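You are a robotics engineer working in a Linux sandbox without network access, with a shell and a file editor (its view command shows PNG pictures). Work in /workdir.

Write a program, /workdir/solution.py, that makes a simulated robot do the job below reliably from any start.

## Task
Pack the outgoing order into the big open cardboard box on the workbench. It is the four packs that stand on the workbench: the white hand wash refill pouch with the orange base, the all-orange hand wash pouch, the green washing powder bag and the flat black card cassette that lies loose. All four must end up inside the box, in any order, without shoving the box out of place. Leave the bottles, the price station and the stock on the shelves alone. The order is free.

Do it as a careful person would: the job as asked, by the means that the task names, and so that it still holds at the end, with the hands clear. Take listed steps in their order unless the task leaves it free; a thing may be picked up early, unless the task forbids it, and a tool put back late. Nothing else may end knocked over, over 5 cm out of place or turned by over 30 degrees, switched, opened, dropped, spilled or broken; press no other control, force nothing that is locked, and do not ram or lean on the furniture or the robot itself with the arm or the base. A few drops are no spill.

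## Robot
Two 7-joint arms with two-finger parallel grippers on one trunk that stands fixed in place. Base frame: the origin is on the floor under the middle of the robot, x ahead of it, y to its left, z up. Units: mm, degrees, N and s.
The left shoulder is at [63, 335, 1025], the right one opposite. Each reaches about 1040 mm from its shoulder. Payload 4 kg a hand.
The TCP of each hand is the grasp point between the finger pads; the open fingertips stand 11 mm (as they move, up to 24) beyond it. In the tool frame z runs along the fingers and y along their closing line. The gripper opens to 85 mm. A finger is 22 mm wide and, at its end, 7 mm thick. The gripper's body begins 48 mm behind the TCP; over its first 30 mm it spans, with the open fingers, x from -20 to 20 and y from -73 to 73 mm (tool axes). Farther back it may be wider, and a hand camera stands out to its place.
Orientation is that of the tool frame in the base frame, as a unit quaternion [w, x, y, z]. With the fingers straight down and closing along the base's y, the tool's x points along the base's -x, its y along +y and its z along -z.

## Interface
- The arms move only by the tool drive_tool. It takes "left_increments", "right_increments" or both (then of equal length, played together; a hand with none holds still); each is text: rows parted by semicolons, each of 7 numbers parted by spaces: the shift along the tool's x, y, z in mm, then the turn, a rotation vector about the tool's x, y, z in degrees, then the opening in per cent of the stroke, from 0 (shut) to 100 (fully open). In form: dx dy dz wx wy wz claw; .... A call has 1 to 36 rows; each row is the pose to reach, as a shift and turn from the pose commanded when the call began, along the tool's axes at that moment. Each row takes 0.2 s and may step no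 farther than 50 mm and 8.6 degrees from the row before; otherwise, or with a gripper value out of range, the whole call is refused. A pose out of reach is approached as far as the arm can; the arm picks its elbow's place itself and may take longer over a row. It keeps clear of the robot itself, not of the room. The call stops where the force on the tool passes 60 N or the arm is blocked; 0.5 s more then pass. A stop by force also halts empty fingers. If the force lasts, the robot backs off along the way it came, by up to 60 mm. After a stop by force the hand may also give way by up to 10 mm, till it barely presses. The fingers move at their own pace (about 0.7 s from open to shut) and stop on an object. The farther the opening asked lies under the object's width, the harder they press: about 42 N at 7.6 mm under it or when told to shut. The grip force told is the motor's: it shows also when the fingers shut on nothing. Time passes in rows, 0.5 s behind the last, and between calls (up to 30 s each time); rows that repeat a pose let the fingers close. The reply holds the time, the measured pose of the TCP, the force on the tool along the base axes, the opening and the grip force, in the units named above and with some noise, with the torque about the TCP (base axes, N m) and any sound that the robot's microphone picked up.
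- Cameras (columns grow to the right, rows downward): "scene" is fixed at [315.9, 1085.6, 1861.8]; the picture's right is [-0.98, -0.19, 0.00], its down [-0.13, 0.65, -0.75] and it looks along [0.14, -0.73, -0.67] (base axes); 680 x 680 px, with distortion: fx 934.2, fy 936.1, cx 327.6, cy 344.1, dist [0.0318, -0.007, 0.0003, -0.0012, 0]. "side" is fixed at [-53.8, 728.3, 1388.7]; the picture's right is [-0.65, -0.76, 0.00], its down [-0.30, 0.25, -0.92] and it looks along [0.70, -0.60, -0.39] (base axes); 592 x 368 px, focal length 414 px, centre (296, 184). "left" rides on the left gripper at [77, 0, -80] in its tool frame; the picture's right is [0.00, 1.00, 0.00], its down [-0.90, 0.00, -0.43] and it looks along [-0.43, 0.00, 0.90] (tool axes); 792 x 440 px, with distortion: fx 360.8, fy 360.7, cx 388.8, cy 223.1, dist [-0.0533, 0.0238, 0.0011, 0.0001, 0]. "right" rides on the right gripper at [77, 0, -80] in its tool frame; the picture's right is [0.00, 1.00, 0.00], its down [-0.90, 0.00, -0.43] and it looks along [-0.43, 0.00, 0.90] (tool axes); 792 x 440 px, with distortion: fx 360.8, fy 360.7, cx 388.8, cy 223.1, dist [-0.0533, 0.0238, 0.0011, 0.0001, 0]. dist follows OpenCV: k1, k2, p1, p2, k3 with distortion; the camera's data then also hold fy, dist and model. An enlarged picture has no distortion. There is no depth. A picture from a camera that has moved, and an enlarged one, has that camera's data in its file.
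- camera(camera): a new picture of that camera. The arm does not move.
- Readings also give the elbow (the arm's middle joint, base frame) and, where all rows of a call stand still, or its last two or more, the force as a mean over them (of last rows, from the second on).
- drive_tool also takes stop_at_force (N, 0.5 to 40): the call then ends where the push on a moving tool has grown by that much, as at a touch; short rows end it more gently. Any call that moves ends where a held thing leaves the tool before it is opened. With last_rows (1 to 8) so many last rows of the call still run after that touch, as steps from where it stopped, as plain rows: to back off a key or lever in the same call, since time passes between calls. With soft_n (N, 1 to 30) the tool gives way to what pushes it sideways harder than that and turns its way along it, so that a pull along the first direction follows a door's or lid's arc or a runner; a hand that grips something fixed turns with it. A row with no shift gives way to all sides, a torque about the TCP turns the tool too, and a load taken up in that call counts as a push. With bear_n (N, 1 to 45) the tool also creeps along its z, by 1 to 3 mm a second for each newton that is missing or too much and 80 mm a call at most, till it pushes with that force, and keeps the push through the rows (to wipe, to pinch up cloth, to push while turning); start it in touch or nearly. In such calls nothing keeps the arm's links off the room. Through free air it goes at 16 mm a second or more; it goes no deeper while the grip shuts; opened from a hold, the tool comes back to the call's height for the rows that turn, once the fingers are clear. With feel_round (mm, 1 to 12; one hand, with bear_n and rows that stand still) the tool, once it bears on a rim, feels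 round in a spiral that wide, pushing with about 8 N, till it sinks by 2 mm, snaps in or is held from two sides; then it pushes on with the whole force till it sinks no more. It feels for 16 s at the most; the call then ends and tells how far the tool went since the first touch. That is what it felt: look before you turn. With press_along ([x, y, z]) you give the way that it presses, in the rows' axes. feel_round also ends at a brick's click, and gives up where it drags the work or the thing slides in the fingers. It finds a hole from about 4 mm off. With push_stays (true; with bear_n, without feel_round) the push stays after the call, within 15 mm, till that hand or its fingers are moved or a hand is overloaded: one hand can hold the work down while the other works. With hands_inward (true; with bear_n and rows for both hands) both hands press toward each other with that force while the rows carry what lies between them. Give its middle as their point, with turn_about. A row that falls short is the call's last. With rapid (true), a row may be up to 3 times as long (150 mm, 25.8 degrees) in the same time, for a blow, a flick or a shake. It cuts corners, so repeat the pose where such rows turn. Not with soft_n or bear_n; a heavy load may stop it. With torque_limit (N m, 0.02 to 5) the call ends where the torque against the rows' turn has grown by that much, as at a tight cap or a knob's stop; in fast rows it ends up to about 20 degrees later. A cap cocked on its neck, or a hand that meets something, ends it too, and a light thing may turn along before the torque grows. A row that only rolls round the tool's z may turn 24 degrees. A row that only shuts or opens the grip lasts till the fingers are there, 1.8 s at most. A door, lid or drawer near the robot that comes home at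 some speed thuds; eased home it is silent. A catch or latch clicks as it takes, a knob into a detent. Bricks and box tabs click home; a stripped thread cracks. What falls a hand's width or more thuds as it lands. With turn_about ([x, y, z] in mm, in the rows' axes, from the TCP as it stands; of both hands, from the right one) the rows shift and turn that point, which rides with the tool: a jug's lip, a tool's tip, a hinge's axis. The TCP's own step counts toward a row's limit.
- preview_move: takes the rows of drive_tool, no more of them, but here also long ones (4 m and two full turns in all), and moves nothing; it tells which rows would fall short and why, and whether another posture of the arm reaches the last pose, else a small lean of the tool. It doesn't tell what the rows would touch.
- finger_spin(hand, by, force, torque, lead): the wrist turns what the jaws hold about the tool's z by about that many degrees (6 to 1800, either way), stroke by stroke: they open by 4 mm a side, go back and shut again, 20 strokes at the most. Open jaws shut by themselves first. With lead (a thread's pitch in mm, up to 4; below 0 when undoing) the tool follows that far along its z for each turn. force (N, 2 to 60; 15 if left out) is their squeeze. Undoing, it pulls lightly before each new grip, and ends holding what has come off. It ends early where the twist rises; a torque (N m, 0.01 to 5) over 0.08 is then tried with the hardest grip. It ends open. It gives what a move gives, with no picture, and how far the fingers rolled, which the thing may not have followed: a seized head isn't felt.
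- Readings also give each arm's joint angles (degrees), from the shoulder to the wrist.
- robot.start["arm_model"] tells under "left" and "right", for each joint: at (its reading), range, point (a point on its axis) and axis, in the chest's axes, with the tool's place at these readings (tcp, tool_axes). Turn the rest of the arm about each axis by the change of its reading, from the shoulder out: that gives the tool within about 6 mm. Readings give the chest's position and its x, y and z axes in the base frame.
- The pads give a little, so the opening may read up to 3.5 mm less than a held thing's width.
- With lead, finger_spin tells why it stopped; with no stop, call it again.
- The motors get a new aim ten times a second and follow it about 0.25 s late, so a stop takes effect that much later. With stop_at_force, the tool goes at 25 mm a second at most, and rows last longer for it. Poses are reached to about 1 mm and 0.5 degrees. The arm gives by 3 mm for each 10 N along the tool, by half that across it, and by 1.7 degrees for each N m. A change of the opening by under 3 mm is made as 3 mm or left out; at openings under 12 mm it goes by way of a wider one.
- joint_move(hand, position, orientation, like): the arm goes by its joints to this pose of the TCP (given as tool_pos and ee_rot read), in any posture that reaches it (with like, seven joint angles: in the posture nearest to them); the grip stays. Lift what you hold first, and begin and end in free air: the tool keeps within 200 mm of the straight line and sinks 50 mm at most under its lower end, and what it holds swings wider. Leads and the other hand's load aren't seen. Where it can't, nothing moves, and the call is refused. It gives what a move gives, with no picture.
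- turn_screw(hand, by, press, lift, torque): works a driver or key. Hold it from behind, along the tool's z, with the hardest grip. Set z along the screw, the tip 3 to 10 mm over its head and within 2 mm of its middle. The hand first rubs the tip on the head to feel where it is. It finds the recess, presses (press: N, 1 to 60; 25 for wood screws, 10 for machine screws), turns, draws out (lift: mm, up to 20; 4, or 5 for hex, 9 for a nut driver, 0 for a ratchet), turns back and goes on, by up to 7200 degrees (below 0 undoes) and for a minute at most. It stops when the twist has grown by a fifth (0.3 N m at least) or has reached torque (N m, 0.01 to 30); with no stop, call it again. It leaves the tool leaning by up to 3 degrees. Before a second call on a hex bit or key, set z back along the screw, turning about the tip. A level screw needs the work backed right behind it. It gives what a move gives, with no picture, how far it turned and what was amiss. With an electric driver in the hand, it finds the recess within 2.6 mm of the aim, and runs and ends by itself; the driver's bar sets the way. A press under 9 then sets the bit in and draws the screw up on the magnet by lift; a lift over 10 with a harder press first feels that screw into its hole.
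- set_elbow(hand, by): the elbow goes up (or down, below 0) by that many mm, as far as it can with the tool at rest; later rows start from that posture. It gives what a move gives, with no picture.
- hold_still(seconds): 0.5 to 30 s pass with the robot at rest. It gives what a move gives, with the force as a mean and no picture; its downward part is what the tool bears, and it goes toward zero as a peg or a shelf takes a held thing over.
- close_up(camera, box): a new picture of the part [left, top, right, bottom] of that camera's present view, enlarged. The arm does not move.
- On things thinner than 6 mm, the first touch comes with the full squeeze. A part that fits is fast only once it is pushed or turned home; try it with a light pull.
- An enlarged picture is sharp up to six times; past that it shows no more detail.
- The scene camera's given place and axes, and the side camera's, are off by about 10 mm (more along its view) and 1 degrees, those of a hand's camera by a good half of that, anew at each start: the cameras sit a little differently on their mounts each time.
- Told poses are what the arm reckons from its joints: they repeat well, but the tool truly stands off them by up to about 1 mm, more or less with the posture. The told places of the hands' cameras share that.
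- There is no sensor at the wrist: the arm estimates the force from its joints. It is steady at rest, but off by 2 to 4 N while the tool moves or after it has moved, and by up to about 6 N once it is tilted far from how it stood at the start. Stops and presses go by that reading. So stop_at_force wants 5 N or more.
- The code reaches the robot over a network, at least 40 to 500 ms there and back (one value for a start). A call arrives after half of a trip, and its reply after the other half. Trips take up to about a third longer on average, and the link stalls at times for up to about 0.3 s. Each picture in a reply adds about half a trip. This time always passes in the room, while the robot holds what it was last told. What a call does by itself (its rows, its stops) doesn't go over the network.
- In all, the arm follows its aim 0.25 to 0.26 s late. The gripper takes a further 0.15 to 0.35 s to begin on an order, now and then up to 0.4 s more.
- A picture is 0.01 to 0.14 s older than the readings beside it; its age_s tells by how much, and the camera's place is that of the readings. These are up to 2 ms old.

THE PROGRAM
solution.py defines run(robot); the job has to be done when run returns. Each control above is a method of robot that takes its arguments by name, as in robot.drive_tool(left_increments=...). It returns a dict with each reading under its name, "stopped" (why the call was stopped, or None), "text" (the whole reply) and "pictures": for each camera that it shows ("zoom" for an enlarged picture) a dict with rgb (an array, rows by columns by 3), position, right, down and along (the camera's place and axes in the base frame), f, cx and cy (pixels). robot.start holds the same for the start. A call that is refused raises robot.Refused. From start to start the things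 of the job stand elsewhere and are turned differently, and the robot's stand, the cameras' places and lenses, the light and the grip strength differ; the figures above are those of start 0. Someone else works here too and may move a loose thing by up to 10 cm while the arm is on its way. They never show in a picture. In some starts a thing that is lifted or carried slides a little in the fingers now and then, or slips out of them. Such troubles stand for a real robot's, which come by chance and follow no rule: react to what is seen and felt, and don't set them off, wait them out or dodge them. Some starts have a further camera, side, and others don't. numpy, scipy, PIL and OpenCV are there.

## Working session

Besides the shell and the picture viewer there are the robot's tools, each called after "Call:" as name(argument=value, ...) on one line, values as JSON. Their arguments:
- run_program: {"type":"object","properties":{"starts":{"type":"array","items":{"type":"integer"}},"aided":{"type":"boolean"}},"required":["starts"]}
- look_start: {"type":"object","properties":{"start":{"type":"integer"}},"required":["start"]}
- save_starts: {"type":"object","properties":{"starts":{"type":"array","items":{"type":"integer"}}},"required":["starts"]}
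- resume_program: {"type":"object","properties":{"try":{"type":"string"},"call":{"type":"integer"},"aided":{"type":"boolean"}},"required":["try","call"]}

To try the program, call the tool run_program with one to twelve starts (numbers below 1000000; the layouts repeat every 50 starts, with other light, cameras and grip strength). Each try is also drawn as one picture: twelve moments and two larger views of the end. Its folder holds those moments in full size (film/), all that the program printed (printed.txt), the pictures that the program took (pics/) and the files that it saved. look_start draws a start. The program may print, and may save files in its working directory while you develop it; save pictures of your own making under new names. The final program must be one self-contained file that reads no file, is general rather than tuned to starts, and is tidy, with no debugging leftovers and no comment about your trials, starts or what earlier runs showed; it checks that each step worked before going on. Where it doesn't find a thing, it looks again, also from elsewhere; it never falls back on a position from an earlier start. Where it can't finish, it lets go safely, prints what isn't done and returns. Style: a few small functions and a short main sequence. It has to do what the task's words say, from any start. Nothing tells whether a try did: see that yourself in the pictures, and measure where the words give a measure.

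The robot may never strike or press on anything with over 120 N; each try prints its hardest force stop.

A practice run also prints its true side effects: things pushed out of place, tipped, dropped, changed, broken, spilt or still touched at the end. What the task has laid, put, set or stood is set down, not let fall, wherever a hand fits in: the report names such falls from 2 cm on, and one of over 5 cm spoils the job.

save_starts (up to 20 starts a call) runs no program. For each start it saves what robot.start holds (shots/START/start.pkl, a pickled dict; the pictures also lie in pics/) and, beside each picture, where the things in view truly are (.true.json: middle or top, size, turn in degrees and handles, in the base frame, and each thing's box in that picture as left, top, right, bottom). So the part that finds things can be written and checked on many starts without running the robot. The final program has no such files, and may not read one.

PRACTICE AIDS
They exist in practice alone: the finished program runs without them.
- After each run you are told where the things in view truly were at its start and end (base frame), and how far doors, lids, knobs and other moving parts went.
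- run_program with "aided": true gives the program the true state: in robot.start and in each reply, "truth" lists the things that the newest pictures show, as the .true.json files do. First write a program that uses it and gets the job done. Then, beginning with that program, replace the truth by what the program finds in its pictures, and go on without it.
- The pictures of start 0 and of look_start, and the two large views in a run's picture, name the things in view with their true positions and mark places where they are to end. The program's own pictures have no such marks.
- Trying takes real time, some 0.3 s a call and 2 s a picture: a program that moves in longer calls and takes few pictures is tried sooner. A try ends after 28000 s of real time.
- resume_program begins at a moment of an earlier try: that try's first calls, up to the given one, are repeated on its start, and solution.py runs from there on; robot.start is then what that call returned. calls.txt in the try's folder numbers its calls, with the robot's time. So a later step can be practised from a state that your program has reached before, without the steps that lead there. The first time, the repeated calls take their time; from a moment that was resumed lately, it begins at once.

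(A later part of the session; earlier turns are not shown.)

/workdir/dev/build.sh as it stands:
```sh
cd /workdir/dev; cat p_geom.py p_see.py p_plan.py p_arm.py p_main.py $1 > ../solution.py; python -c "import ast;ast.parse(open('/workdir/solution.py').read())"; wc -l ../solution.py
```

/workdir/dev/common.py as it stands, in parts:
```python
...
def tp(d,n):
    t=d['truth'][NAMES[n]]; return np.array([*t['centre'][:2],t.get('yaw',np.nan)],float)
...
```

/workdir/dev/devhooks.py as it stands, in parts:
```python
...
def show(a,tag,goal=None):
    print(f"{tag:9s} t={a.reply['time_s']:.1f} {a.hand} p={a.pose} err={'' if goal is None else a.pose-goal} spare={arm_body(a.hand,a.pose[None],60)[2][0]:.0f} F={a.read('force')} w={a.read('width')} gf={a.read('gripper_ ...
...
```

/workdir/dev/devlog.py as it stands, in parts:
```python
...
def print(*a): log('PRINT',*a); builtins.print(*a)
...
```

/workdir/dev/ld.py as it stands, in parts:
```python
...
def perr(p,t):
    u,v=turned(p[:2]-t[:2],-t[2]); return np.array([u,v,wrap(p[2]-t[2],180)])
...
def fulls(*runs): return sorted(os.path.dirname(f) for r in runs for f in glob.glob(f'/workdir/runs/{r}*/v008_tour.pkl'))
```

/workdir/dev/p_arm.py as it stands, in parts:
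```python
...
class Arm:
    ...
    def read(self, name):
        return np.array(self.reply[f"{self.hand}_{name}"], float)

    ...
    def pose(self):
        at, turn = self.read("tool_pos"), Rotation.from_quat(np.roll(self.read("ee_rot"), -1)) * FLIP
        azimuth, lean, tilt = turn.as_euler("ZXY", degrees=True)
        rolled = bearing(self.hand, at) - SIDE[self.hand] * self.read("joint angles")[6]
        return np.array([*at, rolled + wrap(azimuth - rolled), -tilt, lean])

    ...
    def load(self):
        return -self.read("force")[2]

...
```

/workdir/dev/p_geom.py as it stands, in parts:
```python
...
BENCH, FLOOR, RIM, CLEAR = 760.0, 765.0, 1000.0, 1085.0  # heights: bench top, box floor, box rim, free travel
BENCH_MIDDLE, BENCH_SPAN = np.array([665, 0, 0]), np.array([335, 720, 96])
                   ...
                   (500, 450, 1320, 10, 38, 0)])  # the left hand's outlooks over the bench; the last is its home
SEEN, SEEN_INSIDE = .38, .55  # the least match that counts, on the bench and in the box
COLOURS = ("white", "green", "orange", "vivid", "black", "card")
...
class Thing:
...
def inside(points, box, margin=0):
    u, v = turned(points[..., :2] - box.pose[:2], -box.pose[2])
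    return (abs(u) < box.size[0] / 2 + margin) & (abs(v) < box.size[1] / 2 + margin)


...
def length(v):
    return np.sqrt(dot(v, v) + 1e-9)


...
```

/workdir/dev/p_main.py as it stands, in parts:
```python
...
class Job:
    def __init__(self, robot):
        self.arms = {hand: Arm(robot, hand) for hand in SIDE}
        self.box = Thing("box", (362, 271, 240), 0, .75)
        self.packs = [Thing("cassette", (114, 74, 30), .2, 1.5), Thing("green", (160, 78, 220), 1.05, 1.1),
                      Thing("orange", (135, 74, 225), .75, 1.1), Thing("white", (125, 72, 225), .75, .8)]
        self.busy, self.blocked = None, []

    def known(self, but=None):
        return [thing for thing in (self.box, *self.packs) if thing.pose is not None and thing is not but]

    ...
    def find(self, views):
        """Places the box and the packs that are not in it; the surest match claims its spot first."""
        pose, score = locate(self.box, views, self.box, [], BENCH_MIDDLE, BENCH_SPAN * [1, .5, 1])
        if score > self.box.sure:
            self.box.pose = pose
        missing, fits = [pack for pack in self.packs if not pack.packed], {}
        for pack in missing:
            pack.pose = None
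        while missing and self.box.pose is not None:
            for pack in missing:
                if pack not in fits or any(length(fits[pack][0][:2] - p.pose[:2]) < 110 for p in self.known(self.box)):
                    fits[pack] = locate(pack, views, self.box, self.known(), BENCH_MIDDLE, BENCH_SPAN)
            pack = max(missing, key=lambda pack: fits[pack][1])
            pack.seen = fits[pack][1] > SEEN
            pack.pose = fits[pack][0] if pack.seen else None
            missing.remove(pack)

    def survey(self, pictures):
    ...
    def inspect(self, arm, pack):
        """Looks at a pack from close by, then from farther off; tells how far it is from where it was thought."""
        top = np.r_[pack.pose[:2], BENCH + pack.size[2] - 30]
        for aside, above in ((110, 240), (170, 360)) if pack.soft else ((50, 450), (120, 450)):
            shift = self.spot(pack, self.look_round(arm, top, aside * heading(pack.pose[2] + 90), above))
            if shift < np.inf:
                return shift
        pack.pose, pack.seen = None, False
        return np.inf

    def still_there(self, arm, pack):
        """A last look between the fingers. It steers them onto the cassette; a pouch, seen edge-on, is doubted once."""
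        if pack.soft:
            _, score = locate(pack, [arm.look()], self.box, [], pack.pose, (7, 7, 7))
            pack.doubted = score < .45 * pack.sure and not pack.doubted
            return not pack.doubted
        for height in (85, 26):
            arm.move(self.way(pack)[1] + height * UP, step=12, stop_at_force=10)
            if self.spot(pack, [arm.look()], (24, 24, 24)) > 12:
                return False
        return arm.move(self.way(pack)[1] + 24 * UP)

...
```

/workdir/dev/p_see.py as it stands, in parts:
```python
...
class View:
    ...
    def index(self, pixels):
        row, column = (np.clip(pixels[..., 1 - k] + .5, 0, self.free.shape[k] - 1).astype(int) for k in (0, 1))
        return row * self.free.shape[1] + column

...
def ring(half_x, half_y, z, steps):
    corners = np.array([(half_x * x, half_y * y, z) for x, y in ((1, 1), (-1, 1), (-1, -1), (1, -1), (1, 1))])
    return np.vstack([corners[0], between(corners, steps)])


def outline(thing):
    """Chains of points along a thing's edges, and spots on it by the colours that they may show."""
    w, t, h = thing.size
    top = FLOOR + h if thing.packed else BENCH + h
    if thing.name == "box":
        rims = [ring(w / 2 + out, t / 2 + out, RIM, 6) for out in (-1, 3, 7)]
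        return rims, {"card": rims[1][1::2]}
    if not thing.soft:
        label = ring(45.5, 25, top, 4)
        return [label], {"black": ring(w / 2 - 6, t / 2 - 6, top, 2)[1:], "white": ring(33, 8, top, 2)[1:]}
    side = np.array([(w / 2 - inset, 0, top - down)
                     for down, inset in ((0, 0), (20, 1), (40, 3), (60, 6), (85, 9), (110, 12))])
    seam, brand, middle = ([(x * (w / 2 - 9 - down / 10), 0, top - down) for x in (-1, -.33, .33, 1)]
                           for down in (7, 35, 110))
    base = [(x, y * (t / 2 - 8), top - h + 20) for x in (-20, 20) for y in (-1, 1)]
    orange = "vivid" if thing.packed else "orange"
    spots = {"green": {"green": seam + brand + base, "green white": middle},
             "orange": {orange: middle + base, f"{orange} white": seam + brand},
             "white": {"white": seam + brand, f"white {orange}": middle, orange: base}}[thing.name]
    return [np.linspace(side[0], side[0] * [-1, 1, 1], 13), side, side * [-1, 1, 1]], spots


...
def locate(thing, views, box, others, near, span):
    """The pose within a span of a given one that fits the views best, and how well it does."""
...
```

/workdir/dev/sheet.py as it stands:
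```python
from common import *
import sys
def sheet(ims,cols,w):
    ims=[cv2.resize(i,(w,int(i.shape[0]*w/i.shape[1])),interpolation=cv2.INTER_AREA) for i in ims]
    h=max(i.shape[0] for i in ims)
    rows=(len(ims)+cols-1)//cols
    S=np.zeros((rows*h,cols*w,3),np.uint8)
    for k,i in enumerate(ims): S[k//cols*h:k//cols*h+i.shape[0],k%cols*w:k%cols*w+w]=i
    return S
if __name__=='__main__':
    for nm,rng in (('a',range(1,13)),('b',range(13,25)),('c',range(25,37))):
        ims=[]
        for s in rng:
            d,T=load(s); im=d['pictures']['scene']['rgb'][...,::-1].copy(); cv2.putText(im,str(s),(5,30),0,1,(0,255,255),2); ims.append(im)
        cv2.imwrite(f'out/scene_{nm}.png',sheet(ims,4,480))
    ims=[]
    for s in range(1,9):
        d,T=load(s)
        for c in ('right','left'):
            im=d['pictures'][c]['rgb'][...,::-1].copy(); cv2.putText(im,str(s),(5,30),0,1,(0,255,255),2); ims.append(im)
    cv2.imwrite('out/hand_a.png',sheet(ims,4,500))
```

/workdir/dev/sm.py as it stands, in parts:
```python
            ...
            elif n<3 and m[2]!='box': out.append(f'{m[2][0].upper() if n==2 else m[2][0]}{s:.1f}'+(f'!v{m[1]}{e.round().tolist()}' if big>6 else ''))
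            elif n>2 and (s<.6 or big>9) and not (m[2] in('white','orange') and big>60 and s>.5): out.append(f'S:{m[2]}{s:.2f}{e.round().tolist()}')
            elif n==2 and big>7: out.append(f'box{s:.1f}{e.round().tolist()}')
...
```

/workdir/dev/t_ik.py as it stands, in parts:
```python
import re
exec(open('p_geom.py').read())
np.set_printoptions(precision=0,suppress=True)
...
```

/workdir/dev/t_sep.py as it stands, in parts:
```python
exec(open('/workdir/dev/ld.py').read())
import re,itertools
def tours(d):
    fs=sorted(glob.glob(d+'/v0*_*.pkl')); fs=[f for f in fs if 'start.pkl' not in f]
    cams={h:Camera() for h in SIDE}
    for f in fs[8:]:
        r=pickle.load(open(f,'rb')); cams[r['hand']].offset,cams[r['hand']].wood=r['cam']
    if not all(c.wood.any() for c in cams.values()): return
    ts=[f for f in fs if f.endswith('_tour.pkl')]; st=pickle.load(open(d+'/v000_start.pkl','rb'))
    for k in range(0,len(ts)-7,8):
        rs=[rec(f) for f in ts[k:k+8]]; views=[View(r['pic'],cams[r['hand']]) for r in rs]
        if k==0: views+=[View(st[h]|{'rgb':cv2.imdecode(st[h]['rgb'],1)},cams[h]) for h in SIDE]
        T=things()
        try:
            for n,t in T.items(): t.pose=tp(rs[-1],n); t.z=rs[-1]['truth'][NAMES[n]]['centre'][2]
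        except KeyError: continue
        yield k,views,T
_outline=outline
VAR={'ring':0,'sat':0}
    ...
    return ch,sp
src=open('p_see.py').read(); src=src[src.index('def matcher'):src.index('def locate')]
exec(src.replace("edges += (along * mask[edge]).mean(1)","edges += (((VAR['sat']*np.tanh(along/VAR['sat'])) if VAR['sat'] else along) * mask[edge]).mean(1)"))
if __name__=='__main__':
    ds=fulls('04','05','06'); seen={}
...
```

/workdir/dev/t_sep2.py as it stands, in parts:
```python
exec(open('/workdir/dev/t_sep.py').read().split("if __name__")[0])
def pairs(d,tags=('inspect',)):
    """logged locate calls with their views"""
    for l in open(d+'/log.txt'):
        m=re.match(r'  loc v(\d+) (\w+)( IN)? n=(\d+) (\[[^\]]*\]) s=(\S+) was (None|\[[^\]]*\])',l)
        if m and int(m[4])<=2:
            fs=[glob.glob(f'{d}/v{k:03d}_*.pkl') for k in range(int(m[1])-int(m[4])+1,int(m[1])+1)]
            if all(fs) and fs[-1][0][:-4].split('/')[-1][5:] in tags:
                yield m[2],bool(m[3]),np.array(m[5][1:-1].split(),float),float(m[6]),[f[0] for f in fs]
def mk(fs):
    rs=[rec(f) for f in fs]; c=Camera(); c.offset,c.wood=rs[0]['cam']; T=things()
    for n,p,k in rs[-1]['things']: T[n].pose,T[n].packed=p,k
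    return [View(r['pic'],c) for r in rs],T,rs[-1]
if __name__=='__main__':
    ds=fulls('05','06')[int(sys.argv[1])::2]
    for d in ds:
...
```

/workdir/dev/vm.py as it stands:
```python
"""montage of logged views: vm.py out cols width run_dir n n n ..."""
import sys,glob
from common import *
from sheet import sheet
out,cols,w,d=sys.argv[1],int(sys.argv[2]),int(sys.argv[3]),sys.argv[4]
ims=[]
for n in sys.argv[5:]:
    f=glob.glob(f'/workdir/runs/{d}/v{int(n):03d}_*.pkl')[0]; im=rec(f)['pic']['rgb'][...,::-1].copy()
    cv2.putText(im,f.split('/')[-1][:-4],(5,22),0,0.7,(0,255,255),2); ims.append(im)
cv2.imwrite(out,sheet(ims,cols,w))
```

```bash
cd /workdir/dev; mkdir -p bak4; cp p_*.py devlog.py bak4/; python - <<'E'
def sub(f,a,b):
    s=open(f).read(); assert s.count(a)==1,(f,a); open(f,'w').write(s.replace(a,b))
sub('p_see.py','''             "white": {"white": seam + brand, f"white {orange}": middle, orange: base}}[thing.name]
''','''             "white": {"white": seam, f"white {orange}": brand + middle, orange: base}}[thing.name]
    if not thing.packed:
        spots["card"] = ring(w / 2 + 15, t / 2 + 35, BENCH, 2)[1:]
''')
sub('p_see.py','''            edges += (along * mask[edge]).mean(1)
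''','''            edges += (2 * np.tanh(along / 2) * mask[edge]).mean(1)
''')
sub('p_see.py','''"""Chains of points along a thing's edges, and spots on it by the colours that they may show."""''','''"""Chains of points along a thing's edges, and spots on and round it by the colours that they may show."""''')
sub('p_geom.py','SEEN, SEEN_INSIDE = .38, .55','SEEN, SEEN_INSIDE = .32, .42')
sub('p_main.py','''        self.box = Thing("box", (362, 271, 240), 0, .75)
        self.packs = [Thing("cassette", (114, 74, 30), .2, 1.5), Thing("green", (160, 78, 220), 1.05, 1.1),
                      Thing("orange", (135, 74, 225), .75, 1.1), Thing("white", (125, 72, 225), .75, .8)]
        self.busy, self.blocked = None, []
''','''        self.box = Thing("box", (362, 271, 240), 0, .6)
        self.packs = [Thing("cassette", (114, 74, 30), .2, 1), Thing("green", (160, 78, 220), 1.05, .68),
                      Thing("orange", (135, 74, 225), .75, .68), Thing("white", (125, 72, 225), .75, .55)]
        self.busy, self.blocked, self.refuted = None, [], []
''')
sub('p_main.py','''        """Places the box and the packs that are not in it; the surest match claims its spot first."""
''','''        """Places the box and the packs that are not where they were; the surest match claims its spot first."""
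''')
sub('p_main.py','''        missing, fits = [pack for pack in self.packs if not pack.packed], {}
        for pack in missing:
            pack.pose = None
        while missing and self.box.pose is not None:
            for pack in missing:
                if pack not in fits or any(length(fits[pack][0][:2] - p.pose[:2]) < 110 for p in self.known(self.box)):
                    fits[pack] = locate(pack, views, self.box, self.known(), BENCH_MIDDLE, BENCH_SPAN)
            pack = max(missing, key=lambda pack: fits[pack][1])
            pack.seen = fits[pack][1] > SEEN
            pack.pose = fits[pack][0] if pack.seen else None
            missing.remove(pack)
''','''        for pack in self.known(self.box):
            if not pack.packed and locate(pack, views, self.box, [], pack.pose, (12, 12, 12))[1] < SEEN:
                pack.pose = None
        missing, fits = [pack for pack in self.packs if pack.pose is None], {}
        while missing and self.box.pose is not None:
            for pack in missing:
                if pack not in fits or any(length(fits[pack][0][:2] - p.pose[:2]) < 110 for p in self.known(self.box)):
                    fits[pack] = locate(pack, views, self.box, self.known() + self.refuted, BENCH_MIDDLE, BENCH_SPAN)
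            pack = max(missing, key=lambda pack: fits[pack][1])
            pack.seen = fits[pack][1] > SEEN
            pack.pose = fits[pack][0] if pack.seen else None
            missing.remove(pack)
        self.refuted = []
''')
sub('p_main.py','''        pack.pose, pack.seen = None, False
        return np.inf
''','''        self.refuted.append(replace(pack))
        pack.pose, pack.seen = None, False
        return np.inf
''')
sub('p_main.py','score < .45 * pack.sure and','score < 2 / 3 * pack.sure and')
E
cat > t_all.py <<'E'
exec(open('/workdir/dev/ld.py').read())
import re
a=open('t_sep.py').read(); exec(a[a.index('def tours'):a.index('_outline=outline')])
a=open('t_sep2.py').read(); exec(a[a.index('def pairs'):a.index("if __name__=='__main__':\n    ds=fulls('05'")])
ds=fulls('04','05','06'); seen={}
for d in ds: seen[d.split('start')[1]]=d
ds=sorted(seen.values())[int(sys.argv[1])::2]; res=[]
for d in ds:
    nm=d.split('/')[-1]
    for k,views,T in tours(d):
        b=T['box']; p,s=locate(b,views,b,[],BENCH_MIDDLE,BENCH_SPAN*[1,.5,1]); res.append((nm,'tour','box',s,np.nan,perr(p,b.pose)))
        for n in ('cassette','green','orange','white'):
            t=T[n]
            if inside(t.pose,b) or (t.soft and t.z<860) or np.isnan(t.pose[2]): continue
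            oth=[x for x in T.values() if not np.isnan(x.pose[2])]
            p,s=locate(t,views,b,[x for x in oth if x is not t],BENCH_MIDDLE,BENCH_SPAN)
            f=locate(t,views,b,oth,BENCH_MIDDLE,BENCH_SPAN)[1] if k or sum(map(ord,nm+n))%3==0 else np.nan
            res.append((nm,'tour',n,s,f,perr(p,t.pose)))
    for n,ins,p,s,fs in pairs(d,('inspect','still_there','review')):
        tag=fs[-1][:-4].split('/')[-1][5:]
        if n not in('box','white'): continue
        views,T,r=mk(fs); t=tp(r,n); b=T['box']
        if np.isnan(t[2]): t[2]=p[2]
        if n=='box':
            q,s=locate(b,views,b,[],b.pose,(120,120,96)); f=locate(b,views,b,[],b.pose+[100,60,0],(60,120,96))[1] if sum(map(ord,fs[-1]))%3==0 else np.nan
        elif ins:
            oth=[x for x in T.values() if x.pose is not None and x.name!=n and (x.packed or x.name=='box')]; th=replace(T[n],packed=True)
            q,s=locate(th,views,b,oth,b.pose,(200,200,96))
            f=locate(th,views,b,oth+[replace(th,pose=q,size=(155,102,225))],b.pose,(200,200,96))[1]
        else: q,s=locate(T[n],views,b,[],p,(7,7,7)); f=np.nan
        res.append((nm+fs[-1].split('/')[-1][:4],tag,n,s,f,perr(q,t)))
    pickle.dump(res,open(f'out/all_{sys.argv[1]}.pkl','wb'))
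E
cat > sall.py <<'E'
import pickle,numpy as np,collections,warnings
warnings.simplefilter('ignore'); np.set_printoptions(precision=2,suppress=True,linewidth=200)
R=pickle.load(open('out/all_0.pkl','rb'))+pickle.load(open('out/all_1.pkl','rb')); G=collections.defaultdict(list)
for d,tag,n,s,f,e in R: G[tag,n].append((d,s,f,e))
for k in sorted(G):
    A=np.array([[s,f,*e] for d,s,f,e in G[k]]); ok=np.hypot(A[:,2],A[:,3])<(45 if k[0]=='review' and k[1]!='box' else 20); B=A[ok]
    print(k,len(A),'true',np.percentile(B[:,0],[0,5,50]),'false',np.nanpercentile(B[:,1],[50,90,100]),'rms',np.sqrt((B[:,2:]**2).mean(0)),'max',abs(B[:,2:]).max(0))
    for x,o in zip(G[k],ok):
        if not o: print('      off',x[0],round(float(x[1]),2),x[3].round())
E
export OMP_NUM_THREADS=1; (python t_all.py 0 > out/sep0.txt 2>&1 & python t_all.py 1 > out/sep1.txt 2>&1; wait); cat out/sep0.txt out/sep1.txt; python sall.py
```

```text
Still running in the background as job /tmp/bash_jobs.1000/daaaf401fb1d (pid 17620).
```

```bash
cat /tmp/bash_jobs.1000/daaaf401fb1d/stdout /tmp/bash_jobs.1000/daaaf401fb1d/stderr
```

```text
('inspect', 'white') 59 true [0.71 0.75 0.87] false [nan nan nan] rms [2.32 3.04 2.5 ] max [4.91 5.24 3.78]
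      off 067_start118v033 0.4 [ 240. -174.  -80.]
      off 067_start118v035 0.38 [ 240. -173.  -80.]
('review', 'box') 229 true [0.78 0.82 0.92] false [0.58 0.71 0.76] rms [3.17 3.47 0.35] max [7.2  9.56 1.  ]
('review', 'white') 118 true [0.25 0.37 0.63] false [0.12 0.26 0.53] rms [ 7.54  6.54 12.14] max [44.86 38.69 89.22]
      off 062_start110v029 0.5 [-277.  -95.  -31.]
('still_there', 'white') 39 true [0.51 0.55 0.71] false [nan nan nan] rms [7.13 3.3  2.84] max [18.31  7.05  7.66]
('tour', 'box') 66 true [0.66 0.7  0.75] false [nan nan nan] rms [2.57 3.07 0.37] max [6.44 5.88 1.04]
('tour', 'cassette') 65 true [0.71 0.95 1.27] false [0.5  0.56 0.61] rms [1.11 1.   0.63] max [4.14 2.74 1.28]
('tour', 'green') 65 true [0.66 0.73 0.95] false [0.37 0.4  0.45] rms [1.19 2.67 0.59] max [2.88 5.53 1.42]
('tour', 'orange') 66 true [0.38 0.52 0.73] false [0.33 0.38 0.41] rms [1.71 1.91 2.3 ] max [6.13 5.39 4.4 ]
      off 061_start88 1.05 [218. -21.  26.]
('tour', 'white') 65 true [0.47 0.5  0.81] false [0.31 0.35 0.44] rms [2.24 3.04 2.09] max [5.22 6.25 4.33]
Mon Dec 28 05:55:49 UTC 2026
```

```bash
cd /workdir/dev; sed -i 's/Thing("box", (362, 271, 240), 0, .6)/Thing("box", (362, 271, 240), 0, .5)/' p_main.py; sed -i 's/s<.6 or big>9/s<.5 or big>9/; s/big>60 and s>.5/big>60 and s>.4/' sm.py; sh build.sh devlog.py
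```

```text
997 ../solution.py
```

Call:
run_program(starts=[168,119,120,121,122,123], aided=true)

```text
start 168: the program ran to its end; ended at 426 s after 146 calls; force stops 0; side effects: none; picture: runs/068_start168/film.png
truly, at the start (base frame, mm): card cassette middle [586.0, 405.0, 775.0], turned 87.0 degrees; open cardboard box middle [852.0, 48.0, 880.0], turned 145.0 degrees; sandal hand wash pouch middle [488.0, -154.0, 872.0], turned -94.0 degrees; washing powder bag middle [804.0, 363.0, 870.0], turned -5.0 degrees; hand wash refill pouch middle [672.0, -381.0, 872.0], turned -10.0 degrees
truly, at the end (base frame, mm): card cassette middle [873.0, 74.0, 781.0], turned -2.0 degrees; open cardboard box middle [852.0, 48.0, 880.0], turned 145.0 degrees; sandal hand wash pouch middle [823.0, 131.0, 865.0]; washing powder bag middle [773.0, 53.0, 865.0]; hand wash refill pouch middle [813.0, -36.0, 877.0]
truly, parts that move: price station power key slides from 0 (shut) to 2 (open) mm: -0 at the start, -0 to -0 on the way, -0 at the end; price station lid turns from 0 (shut) to 92 (open) degrees: -0 at the start, -0 to -0 on the way, -0 at the end; price station print key slides from 0 (shut) to 2 (open) mm: -0 at the start, -0 to -0 on the way, -0 at the end
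The orange pack was set down in the box, but is hidden from view there.
The cassette pack was set down in the box, but is hidden from view there.

start 119: the program ran to its end; ended at 358 s after 144 calls; force stops 0; side effects: none; picture: runs/068_start119/film.png
truly, at the start (base frame, mm): card cassette middle [474.0, 541.0, 775.0], turned -29.0 degrees; open cardboard box middle [600.0, 23.0, 880.0], turned -117.0 degrees; sandal hand wash pouch middle [483.0, -433.0, 872.0], turned 97.0 degrees; washing powder bag middle [809.0, 429.0, 870.0], turned 171.0 degrees; hand wash refill pouch middle [676.0, -381.0, 872.0], turned 128.0 degrees
truly, at the end (base frame, mm): card cassette middle [673.0, 80.0, 781.0], turned -2.0 degrees; open cardboard box middle [600.0, 23.0, 880.0], turned -117.0 degrees; sandal hand wash pouch middle [489.0, -52.0, 878.0]; washing powder bag middle [549.0, 12.0, 875.0]; hand wash refill pouch middle [601.0, -102.0, 877.0]
truly, parts that move: price station power key slides from 0 (shut) to 2 (open) mm: -0 at the start, -0 to -0 on the way, -0 at the end; price station lid turns from 0 (shut) to 92 (open) degrees: -0 at the start, -0 to -0 on the way, -0 at the end; left workbench drawer slides from 0 (shut) to 475 (open) mm: 0 at the start, 0 to 0 on the way, 0 at the end; middle workbench drawer slides from 0 (shut) to 475 (open) mm: 0 at the start, 0 to 0 on the way, 0 at the end; price station print key slides from 0 (shut) to 2 (open) mm: -0 at the start, -0 to -0 on the way, -0 at the end; right workbench drawer slides from 0 (shut) to 475 (open) mm: 0 at the start, 0 to 0 on the way, 0 at the end

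start 120: the program ran to its end; ended at 401 s after 143 calls; force stops 0; side effects: none; picture: runs/068_start120/film.png
truly, at the start (base frame, mm): card cassette middle [786.0, 282.0, 775.0], turned 179.0 degrees; open cardboard box middle [653.0, -109.0, 880.0], turned 81.0 degrees; sandal hand wash pouch middle [763.0, -459.0, 872.0], turned 77.0 degrees; washing powder bag middle [735.0, 421.0, 870.0], turned 160.0 degrees; hand wash refill pouch middle [583.0, -519.0, 872.0], turned 0.0 degrees
truly, at the end (base frame, mm): card cassette middle [711.0, -27.0, 781.0], turned -173.0 degrees; open cardboard box middle [653.0, -109.0, 880.0], turned 81.0 degrees; sandal hand wash pouch middle [661.0, -207.0, 877.0]; washing powder bag middle [591.0, -80.0, 875.0]; hand wash refill pouch middle [581.0, -235.0, 877.0]
truly, parts that move: price station power key slides from 0 (shut) to 2 (open) mm: -0 at the start, -0 to -0 on the way, -0 at the end; price station lid turns from 0 (shut) to 92 (open) degrees: -0 at the start, -0 to -0 on the way, -0 at the end; price station print key slides from 0 (shut) to 2 (open) mm: -0 at the start, -0 to -0 on the way, -0 at the end

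start 121: the program ran to its end; ended at 407 s after 143 calls; force stops 0; side effects: none; picture: runs/068_start121/film.png
truly, at the start (base frame, mm): card cassette middle [611.0, 439.0, 775.0], turned -172.0 degrees; open cardboard box middle [588.0, -89.0, 880.0], turned -69.0 degrees; sandal hand wash pouch middle [563.0, -567.0, 872.0], turned -26.0 degrees; washing powder bag middle [759.0, 318.0, 870.0], turned -161.0 degrees; hand wash refill pouch middle [751.0, -479.0, 872.0], turned -89.0 degrees
truly, at the end (base frame, mm): card cassette middle [602.0, 0.0, 781.0], turned 151.0 degrees; open cardboard box middle [588.0, -89.0, 880.0], turned -69.0 degrees; sandal hand wash pouch middle [551.0, -220.0, 878.0]; washing powder bag middle [532.0, -75.0, 875.0]; hand wash refill pouch middle [655.0, -178.0, 877.0]
truly, parts that move: price station power key slides from 0 (shut) to 2 (open) mm: -0 at the start, -0 to -0 on the way, -0 at the end; price station lid turns from 0 (shut) to 92 (open) degrees: -0 at the start, -0 to -0 on the way, -0 at the end; price station print key slides from 0 (shut) to 2 (open) mm: -0 at the start, -0 to -0 on the way, -0 at the end

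start 122: the program ran to its end; ended at 378 s after 143 calls; force stops 0; side effects: none; picture: runs/068_start122/film.png
truly, at the start (base frame, mm): card cassette middle [556.0, 370.0, 775.0], turned 96.0 degrees; open cardboard box middle [863.0, 28.0, 880.0], turned 29.0 degrees; sandal hand wash pouch middle [561.0, -553.0, 872.0], turned 69.0 degrees; washing powder bag middle [698.0, 508.0, 870.0], turned -37.0 degrees; hand wash refill pouch middle [707.0, -329.0, 872.0], turned 124.0 degrees
truly, at the end (base frame, mm): card cassette middle [936.0, 48.0, 781.0], turned 1.0 degrees; open cardboard box middle [863.0, 28.0, 880.0], turned 29.0 degrees; sandal hand wash pouch middle [804.0, -95.0, 877.0]; washing powder bag middle [725.0, -2.0, 875.0]; hand wash refill pouch middle [804.0, 89.0, 877.0]
truly, parts that move: price station power key slides from 0 (shut) to 2 (open) mm: -0 at the start, -0 to -0 on the way, -0 at the end; left workbench drawer slides from 0 (shut) to 475 (open) mm: 0 at the start, 0 to 0 on the way, 0 at the end; middle workbench drawer slides from 0 (shut) to 475 (open) mm: 0 at the start, 0 to 0 on the way, 0 at the end; price station lid turns from 0 (shut) to 92 (open) degrees: -0 at the start, -0 to -0 on the way, -0 at the end; price station print key slides from 0 (shut) to 2 (open) mm: -0 at the start, -0 to -0 on the way, -0 at the end; right workbench drawer slides from 0 (shut) to 475 (open) mm: 0 at the start, 0 to 0 on the way, 0 at the end

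start 123: the program ran to its end; ended at 393 s after 154 calls; force stops 0; side effects: none; picture: runs/068_start123/film.png
truly, at the start (base frame, mm): card cassette middle [553.0, 405.0, 775.0], turned 54.0 degrees; open cardboard box middle [582.0, 11.0, 880.0], turned -102.0 degrees; sandal hand wash pouch middle [498.0, -567.0, 872.0], turned -122.0 degrees; washing powder bag middle [823.0, 412.0, 870.0], turned -85.0 degrees; hand wash refill pouch middle [693.0, -346.0, 872.0], turned -167.0 degrees
truly, at the end (base frame, mm): card cassette middle [640.0, 88.0, 781.0], turned 10.0 degrees; open cardboard box middle [582.0, 11.0, 880.0], turned -102.0 degrees; sandal hand wash pouch middle [631.0, -101.0, 878.0]; washing powder bag middle [541.0, -42.0, 875.0]; hand wash refill pouch middle [513.0, 142.0, 877.0]
truly, parts that move: price station power key slides from 0 (shut) to 2 (open) mm: -0 at the start, -0 to -0 on the way, -0 at the end; left workbench drawer slides from 0 (shut) to 475 (open) mm: 0 at the start, 0 to 0 on the way, 0 at the end; middle workbench drawer slides from 0 (shut) to 475 (open) mm: 0 at the start, 0 to 0 on the way, 0 at the end; price station lid turns from 0 (shut) to 92 (open) degrees: -0 at the start, -0 to -0 on the way, -0 at the end; price station print key slides from 0 (shut) to 2 (open) mm: -0 at the start, -0 to -0 on the way, -0 at the end; right workbench drawer slides from 0 (shut) to 475 (open) mm: 0 at the start, 0 to 0 on the way, 0 at the end
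The white pack was set down in the box, but is hidden from view there.
```

```bash
cd /workdir/dev; python sm.py 068; grep -E "carry|lower|let_go|PLAN|WAY|CARRY| IN " ../runs/068_start168/log.txt | cut -c1-250 | sed -E 's/ j=\[[^]]*\]//; s/ box=\S+ \S+//' | tail -n +9 | head -80
```

```text
068_start119 T C1.8 c1.7 c1.0 ✓ G1.2 g1.2 ✓ W0.9 w0.6!v22[12.0, 3.0, -0.0] ✓ O1.2 o0.9 ✓ sw18 c:1.8/1,1.6/1,1.6/0,1.6/1 g:0.8/2,0.7/5,0.8/3 w:0.8/3,0.7/4 o:0.7/1
068_start120 T S:white0.46[5.0, -2.0, -1.0] C1.8 c1.7 c1.4 ✓ G1.4 g1.1 ✓ O1.2 o1.0 ✓ W0.8 w0.7 ✓ sw32 c:1.8/2,1.7/2,1.6/4,1.6/4 g:0.9/1,0.8/6,0.8/7 o:0.7/7,0.7/7 w:0.8/4
068_start121 T C1.8 c1.7 c1.1 ✓ G1.2 g1.1 ✓ W1.0 w0.9!v22[-7.0, -1.0, -3.0] ✓ O1.3 o0.9 ✓ sw11 c:1.8/1,1.7/1,1.7/2,1.7/2 g:0.8/3,0.8/3,0.8/5 w:0.4/6,0.5/8 o:0.9/4
068_start122 T P7.7/32s C1.8 c1.8 c1.7 ✓ P6.6/15s G1.4 g1.1 ✓ P4.9/5s W0.8 w0.8 ✓ P5.0/3s O1.4 o1.1!v27[6.0, 1.0, -2.0] ✓ sw31 c:1.8/2,1.8/1,1.8/1,1.8/2 g:0.7/4,0.8/5,0.8/6 w:0.6/3,0.6/3 o:1.0/5
068_start123 T C1.8 c1.8 c1.3 ✓ G1.3 g1.3 ✓ W0.8 w0.5!v24[-7.0, 3.0, -0.0] ✓ O1.3 o1.0 ✓ PRINT The white pack was set down in the box, but is hidden from view there. sw24 c:1.8/1,1.7/1,1.7/1,1.7/1 g:0.4/4,0.4/38,0.4/2,0.3/3 w:0.3/10,0.4/5,0.3/7,0.3/6 o:1.0/1
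068_start168 T P8.4/27s C1.8 c1.8 c1.7 ✓ P7.6/18s G1.2 g1.0 ✓ P5.9/7s W0.8 w0.6 ✓ P5.6/4s O1.3 o0.8!v27[-8.0, 3.0, -3.0] ✓ PRINT The orange pack was set down in the box, but is hidden from view there. PRINT The cassette pack was set down in the box, but is hidden from view there. sw23 c:1.8/2,1.8/2,1.7/1,0.1/31,0.2/74 g:0.7/18,0.6/3,0.7/37 w:0.6/12,0.6/11 o:0.4/30,0.3/29
    let_go t=132 l [ 846.7   80.2 1059.9   -1.9   34.9   -2.2] err=[-1.7 -0.3 -0.2] F=[ 0.9 -0.9 -2.5] w=85.1 sw=20 ext=26:26 uvz=[  26   -5 -279] 
CARRY cassette -> True
  loc v14 cassette IN n=2 [874.9  74.9  -2.2] s=1.77 was [873.6  73.9  -2. ] err [ 1.9  1.  -0.2] z781
PLAN 7.6 18s ['green', 'white', 'orange'] [ -7.  26.  10.  16.  16.   7. -88. -77. -18.   2. -21.  15.  18.   7.]
WAY [806 360 942  -6  26   1] [ 723   41 1219  -42   35   -4] [741  35 964 -42  28  -7] [741  35 949 -42  28  -7] gf 30.9
    carry t=194 l [ 788.6  360.  1217.4   -5.9   33.3    2. ] err=[-0.5  0.7 -0.7] F=[  1.2   1.4 -10.3] w=2.0 sw=2 ext=-78:70 uvz=[  7   4 -83] 
    carry t=198 l [ 723.3   42.3 1220.2  -41.7   34.4   -4.1] err=[0.1 0.8 1.3] F=[-0.3  1.2 -9.8] w=2.0 sw=12 ext=-78:75 uvz=[  9   1 -83] 
    lower t=202 l [ 741.7   33.4 1003.4  -42.2   28.1   -6.3] err=[ 0.8 -1.6 -0.6] F=[-0.3 -1.4 -9.9] w=2.0 sw=10 ext=-76:78 uvz=[  3  -2 -84] 
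    lower t=205 l [740.   34.5 964.7 -42.2  27.9  -6.5] err=[-0.9 -0.5 24. ] F=[-1.5 -0.8 -3.9] w=1.6 sw=11 ext=-74:81 uvz=[ -2  -5 -89] STOP row 8 (left hand): the force on the tool changed by a
    let_go t=208 l [740.3  34.3 962.  -42.1  28.   -6.7] err=[ 0.3 -0.2 -2.7] F=[ 2.8 -0.4 -0.1] w=55.6 sw=11 ext=-91:69 uvz=[-11 -15 -87] 
    let_go t=210 l [740.9  34.3 979.1 -42.1  28.   -6.7] err=[ 0.6 -0.4 -0.6] F=[ 2.   0.6 -1. ] w=55.6 sw=11 ext=-92:68 uvz=[ -13  -17 -104] 
    let_go t=213 l [741.1  34.9 995.5 -41.7  27.9  -6.2] err=[0.4 0.  0.8] F=[0.3 0.4 0.6] w=55.6 sw=10 ext=-93:67 uvz=[ -13  -18 -120] 
    let_go t=216 l [ 740.8   35.2 1009.2  -42.1   27.8   -6.2] err=[ 0.4  0.  -0.5] F=[-1.2 -0.1  0.6] w=55.6 sw=10 ext=-93:67 uvz=[ -13  -20 -134] 
    let_go t=220 l [ 739.5   35.6 1025.1  -41.8   28.4   -6.4] err=[ 0.3 -0.   0.4] F=[ 1.5 -1.1 -0.4] w=55.6 sw=11 ext=-91:69 uvz=[ -12  -20 -150] 
    let_go t=223 l [ 737.5   36.3 1040.6  -42.2   28.9   -6.4] err=[-0.5  0.2  0.9] F=[ 0.6  0.3 -0.5] w=55.6 sw=10 ext=-89:71 uvz=[ -10  -19 -166] 
    let_go t=227 l [ 722.2   40.4 1217.8  -41.7   34.4   -4.1] err=[-1.  -1.1 -1.1] F=[-0.5  1.7 -0.2] w=55.6 sw=12 ext=-75:85 uvz=[   4  -12 -343] 
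CARRY green -> True
  loc v19 green IN n=2 [708.6  13.2 -28.4] s=0.74 was [739.9  30.9 -41.9] err [  0.1 -17.8   nan] z875
  loc v19 cassette IN n=2 [874.2  74.8  -2.4] s=1.78 was [874.9  74.9  -2.2] err [ 1.2  0.9 -0.4] z781
PLAN 5.9 7s ['white', 'orange'] [  3.  33.  -6.   0.  -5.  -3.  29. -65.  -3.   7.  -6.  21.  39.   4.]
WAY [ 675 -385  952  -13   33   -1] [ 805  -40 1227   19   43    0] [841 -25 982  19  39   0] [841 -25 961  19  39   0] gf 27.7
    carry t=280 r [ 678.3 -385.9 1224.5  -12.2   29.5   -1.2] err=[-1.8 -1.   0.3] F=[-1.7 -0.3 -8.5] w=1.6 sw=0 ext=-63:58 uvz=[ -1   3 -84] 
    carry t=284 r [ 806.9  -40.2 1227.4   18.7   42.7   -0.3] err=[ 2.1 -0.4  0. ] F=[-2.5 -1.1 -7.8] w=1.6 sw=-9 ext=-63:66 uvz=[  6   4 -86] 
    lower t=287 r [ 841.4  -24.4 1022.3   18.4   39.8   -0.2] err=[0.5 1.  0.5] F=[-2.  -0.7 -6.3] w=1.6 sw=-6 ext=-67:66 uvz=[ -6  -1 -88] 
    lower t=291 r [840.3 -25.6 968.3  18.4  38.9  -0.3] err=[-0.6 -0.2 15.4] F=[-3.1 -0.2 -3.9] w=1.6 sw=-6 ext=-76:66 uvz=[-10   0 -87] STOP row 10 (right hand): the force on the tool changed by as mu
    lower t=293 r [839.9 -25.8 967.8  18.4  38.5  -0.2] err=[-1.  -0.4 14.9] F=[-2.6 -0.5 -3.8] w=1.6 sw=-6 ext=-77:66 uvz=[-10   0 -87] STOP row 3 (right hand): the force on the tool changed by as muc
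    let_go t=295 r [840.1 -25.7 968.5  18.4  39.2  -0.2] err=[0.2 0.1 0.7] F=[-3.4 -1.2  4.1] w=55.3 sw=-6 ext=-88:35 uvz=[-27  -2 -92] 
    let_go t=298 r [840.6 -24.8 981.1  18.5  39.   -0.2] err=[ 0.4  0.9 -1.7] F=[-2.1  0.5 -0.4] w=55.3 sw=-6 ext=-90:34 uvz=[ -30   -2 -104] 
    let_go t=301 r [840.5 -25.5 997.9  18.5  39.1  -0.1] err=[0.  0.1 0.1] F=[-2.1  1.4 -0.6] w=55.3 sw=-6 ext=-89:33 uvz=[ -29   -1 -121] 
    let_go t=305 r [ 841.5  -25.4 1013.8   19.    38.9   -0.5] err=[0.8 0.  1. ] F=[-2.  -0.6 -0.5] w=55.3 sw=-6 ext=-90:32 uvz=[ -30   -1 -137] 
    let_go t=308 r [ 839.6  -25.7 1028.3   18.4   39.5   -0.4] err=[-0.2  0.1  0.5] F=[-2.8 -0.9 -1.8] w=55.3 sw=-6 ext=-89:34 uvz=[ -28   -1 -151] 
    let_go t=311 r [ 837.1  -26.1 1042.6   18.4   40.    -0.3] err=[-0.1  0.7 -0.2] F=[-1.5  0.3 -0.9] w=55.3 sw=-6 ext=-86:37 uvz=[ -26   -2 -166] 
    let_go t=316 r [ 804.7  -41.3 1228.5   18.9   42.8    0. ] err=[-0.1 -1.5  1.1] F=[-2.1 -0.3  0.7] w=55.3 sw=-10 ext=-50:72 uvz=[  10    2 -352] 
CARRY white -> True
  loc v24 white IN n=2 [824.5 -36.6  14.2] s=0.64 was [849.  -22.8  18.6] err [11.  -3.4  nan] z877
  loc v24 green IN n=2 [712.2  29.7 -42.5] s=0.57 was [708.6  13.2 -28.4] err [-1.7  2.1  nan] z875
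  loc v24 cassette IN n=2 [874.4  73.4  -1.8] s=1.69 was [874.2  74.8  -2.4] err [ 1.4 -0.5  0.2] z781
PLAN 5.6 4s ['orange'] [ -13.   30.   -4.   -3.    9.   -1. -114.   -3.   28.   14.   -0.   12.   55.   -0.]
WAY [ 490 -156  950   84   30    4] [ 712   79 1227   60   44    0] [759 109 974  60  44   0] [759 109 962  60  44   0] gf 28.8
    carry t=370 r [ 483.9 -157.9 1220.7   84.    28.8    4.7] err=[1.3 1.7 0.5] F=[-0.8  1.5 -9. ] w=1.6 sw=-1 ext=-67:66 uvz=[  2   3 -85] 
    carry t=374 r [ 711.8   78.6 1228.5   60.2   43.7    0.2] err=[-0.4 -0.5  1.3] F=[-3.3  0.4 -7.5] w=1.6 sw=-1 ext=-66:90 uvz=[ 17  -2 -86] 
    lower t=378 r [ 759.9  109.4 1013.2   60.2   44.1    0.1] err=[ 1.1  0.6 -0.7] F=[-2.7 -1.1 -8.7] w=1.6 sw=-1 ext=-64:77 uvz=[ 11   4 -85] 
    lower t=382 r [758.9 109.9 964.9  60.3  44.2   0. ] err=[ 0.1  1.1 10.6] F=[-2.2 -0.6 -2.9] w=1.6 sw=-4 ext=-63:83 uvz=[ 15  -1 -86] STOP row 10 (right hand): the force on the tool changed by
    let_go t=385 r [758.8 110.  963.   60.4  44.2   0.1] err=[-0.1  0.1 -1.9] F=[-2.5  0.9  0.4] w=54.7 sw=-4 ext=-43:90 uvz=[ 24   2 -86] 
    let_go t=387 r [759.6 109.4 979.6  60.3  43.8  -0.1] err=[ 0.7 -0.2 -0.3] F=[-2.5  1.1 -1.1] w=54.7 sw=-3 ext=-45:88 uvz=[  22    5 -103] 
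    let_go t=390 r [758.5 109.7 995.5  59.8  43.8  -0.1] err=[-0.4  0.4  0.6] F=[-3.3  0.6 -0.1] w=54.7 sw=-3 ext=-48:86 uvz=[  19    4 -118] 
    let_go t=393 r [ 758.9  109.1 1009.9   60.4   44.3    0. ] err=[0.1 0.2 0. ] F=[-2.5  0.  -0.7] w=54.7 sw=-3 ext=-41:100 uvz=[  25    5 -133] 
    let_go t=397 r [ 756.3  106.8 1025.3   60.4   43.9   -0.2] err=[-0.1 -0.5  0.4] F=[-2.   0.4 -0.2] w=54.7 sw=-2 ext=-38:132 uvz=[  54  -46 -160] 
    let_go t=400 r [ 753.7  105.6 1040.2   59.9   43.9   -0.1] err=[0.6 0.4 0.3] F=[-2.1  0.3 -0.4] w=54.7 sw=-2 ext=-35:135 uvz=[  57  -47 -175] 
    let_go t=404 r [ 711.7   79.1 1227.5   60.2   43.9    0.2] err=[-0.5  0.   0.3] F=[-2.4  0.1 -0.9] w=54.7 sw=-2 ext=9:179 uvz=[ 100  -71 -362] 
CARRY orange -> True
  loc v29 orange IN n=2 [833.3 158.9 -65.4] s=0.36 was [767.5 124.   60.2] err [-21.1  21.    nan] z865
  loc v29 white IN n=2 [824.1 -37.1  14.7] s=0.59 was [824.5 -36.6  14.2] err [10.5 -3.9  nan] z877
  loc v29 green IN n=2 [772.6  16.5 -14.9] s=0.67 was [712.2  29.7 -42.5] err [  9.  -35.4   nan] z865
  loc v29 cassette IN n=2 [896.2  95.2 -91.8] s=0.15 was [874.4  73.4  -1.8] err [-21.9  22.5 -89.8] z781
  loc v31 orange IN n=2 [831.7 159.  -60.5] s=0.34 was [767.5 124.   60.2] err [-20.1  21.3   nan] z865
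  loc v31 cassette IN n=2 [802.5  51.2  10.2] s=0.16 was [874.4  73.4  -1.8] err [-73.5 -10.   12.2] z781
```

View /workdir/runs/068_start168/film.png

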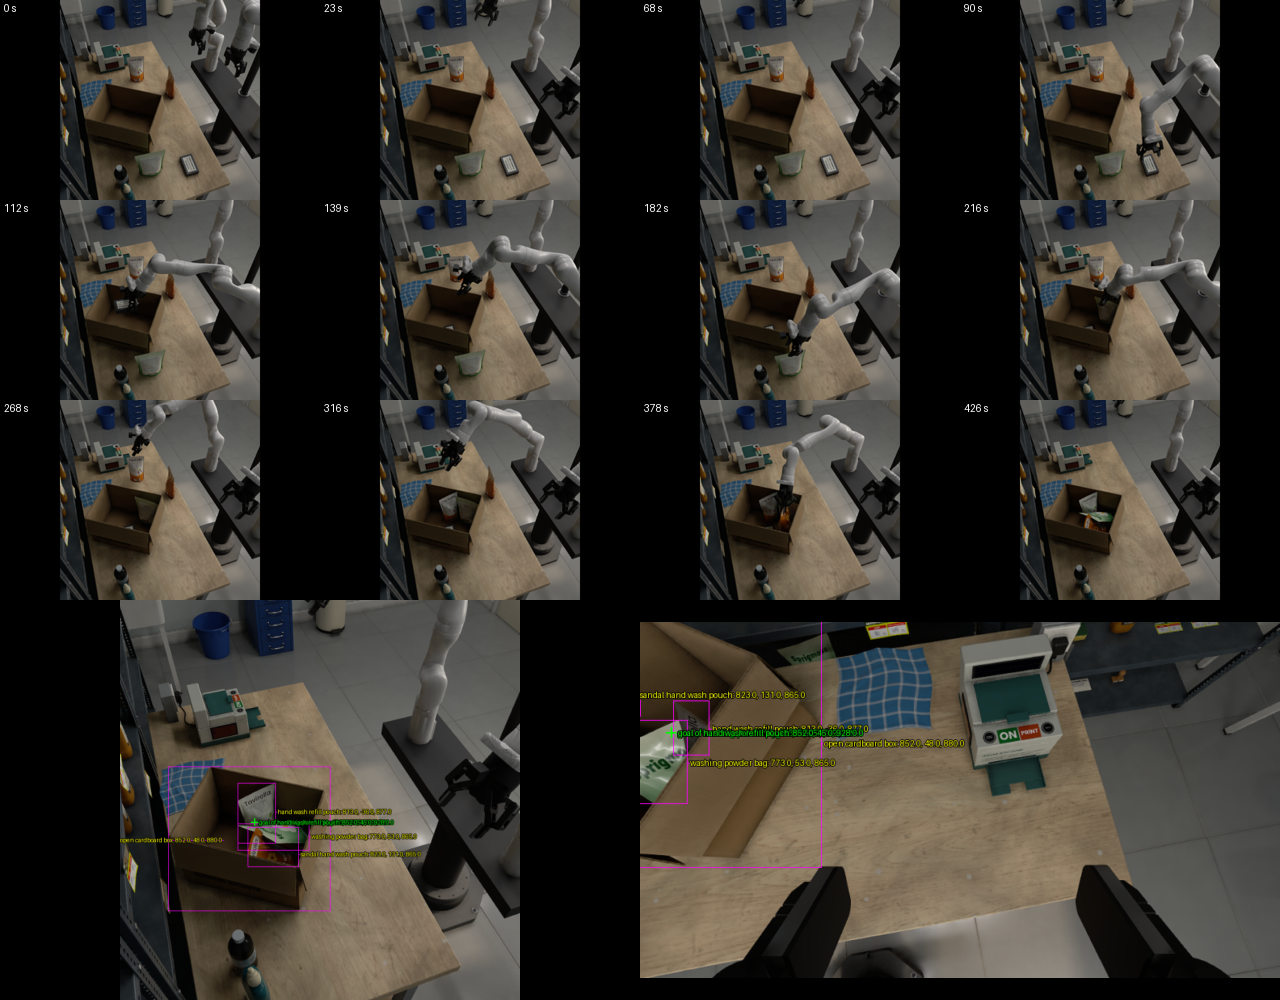

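```bash
cd /workdir/dev; grep " IN " ../runs/068_start123/log.txt | cut -c1-150; export OMP_NUM_THREADS=1; python vm.py out/m.png 2 700 068_start123 18 19 25 26 32 33
```

```text
  loc v14 cassette IN n=2 [639.3  88.7  10.4] s=1.81 was [637.6  89.3  10.5] err [-0.6  0.8  0.4] z781
  loc v19 green IN n=2 [544.3 -36.8 119.3] s=0.40 was [546.5  -2.3 -45.1] err [ 3.7 -0.1  nan] z875
  loc v19 cassette IN n=2 [639.5  88.8  10. ] s=1.74 was [639.3  88.7  10.4] err [-0.4  0.8  0. ] z781
  loc v21 green IN n=2 [521.  -11.3 118.6] s=0.43 was [546.5  -2.3 -45.1] err [37.2  8.2  nan] z875
  loc v26 white IN n=2 [509.  133.   96.9] s=0.29 was [523.  111.6 108.1] err [-8.4  5.1  nan] z877
  loc v26 green IN n=2 [545.5 -37.7 117.7] s=0.42 was [521.  -11.3 118.6] err [ 2.3 -0.7  nan] z875
  loc v26 cassette IN n=2 [639.4  88.6  10.7] s=1.71 was [639.5  88.8  10. ] err [-0.5  0.7  0.7] z781
  loc v28 white IN n=2 [508.3 139.4  96.8] s=0.38 was [523.  111.6 108.1] err [-2.  5. nan] z877
  loc v33 orange IN n=2 [ 631.1 -102.4   45.7] s=1.02 was [640.8 -96.8  49.2] err [-0.9 -1.   nan] z878
  loc v33 white IN n=2 [507.9 137.5  97.8] s=0.29 was [523.  111.6 108.1] err [-3.8  5.6  nan] z877
  loc v33 green IN n=2 [540.5 -39.4 118.2] s=0.33 was [545.5 -37.7 117.7] err [ 2.5 -0.8  nan] z875
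  loc v33 cassette IN n=2 [638.8  88.5   8.7] s=1.70 was [639.4  88.6  10.7] err [-1.2  0.7 -1.3] z781
  loc v35 white IN n=2 [508.5 138.7  97.3] s=0.35 was [523.  111.6 108.1] err [-2.7  4.9  nan] z877
```

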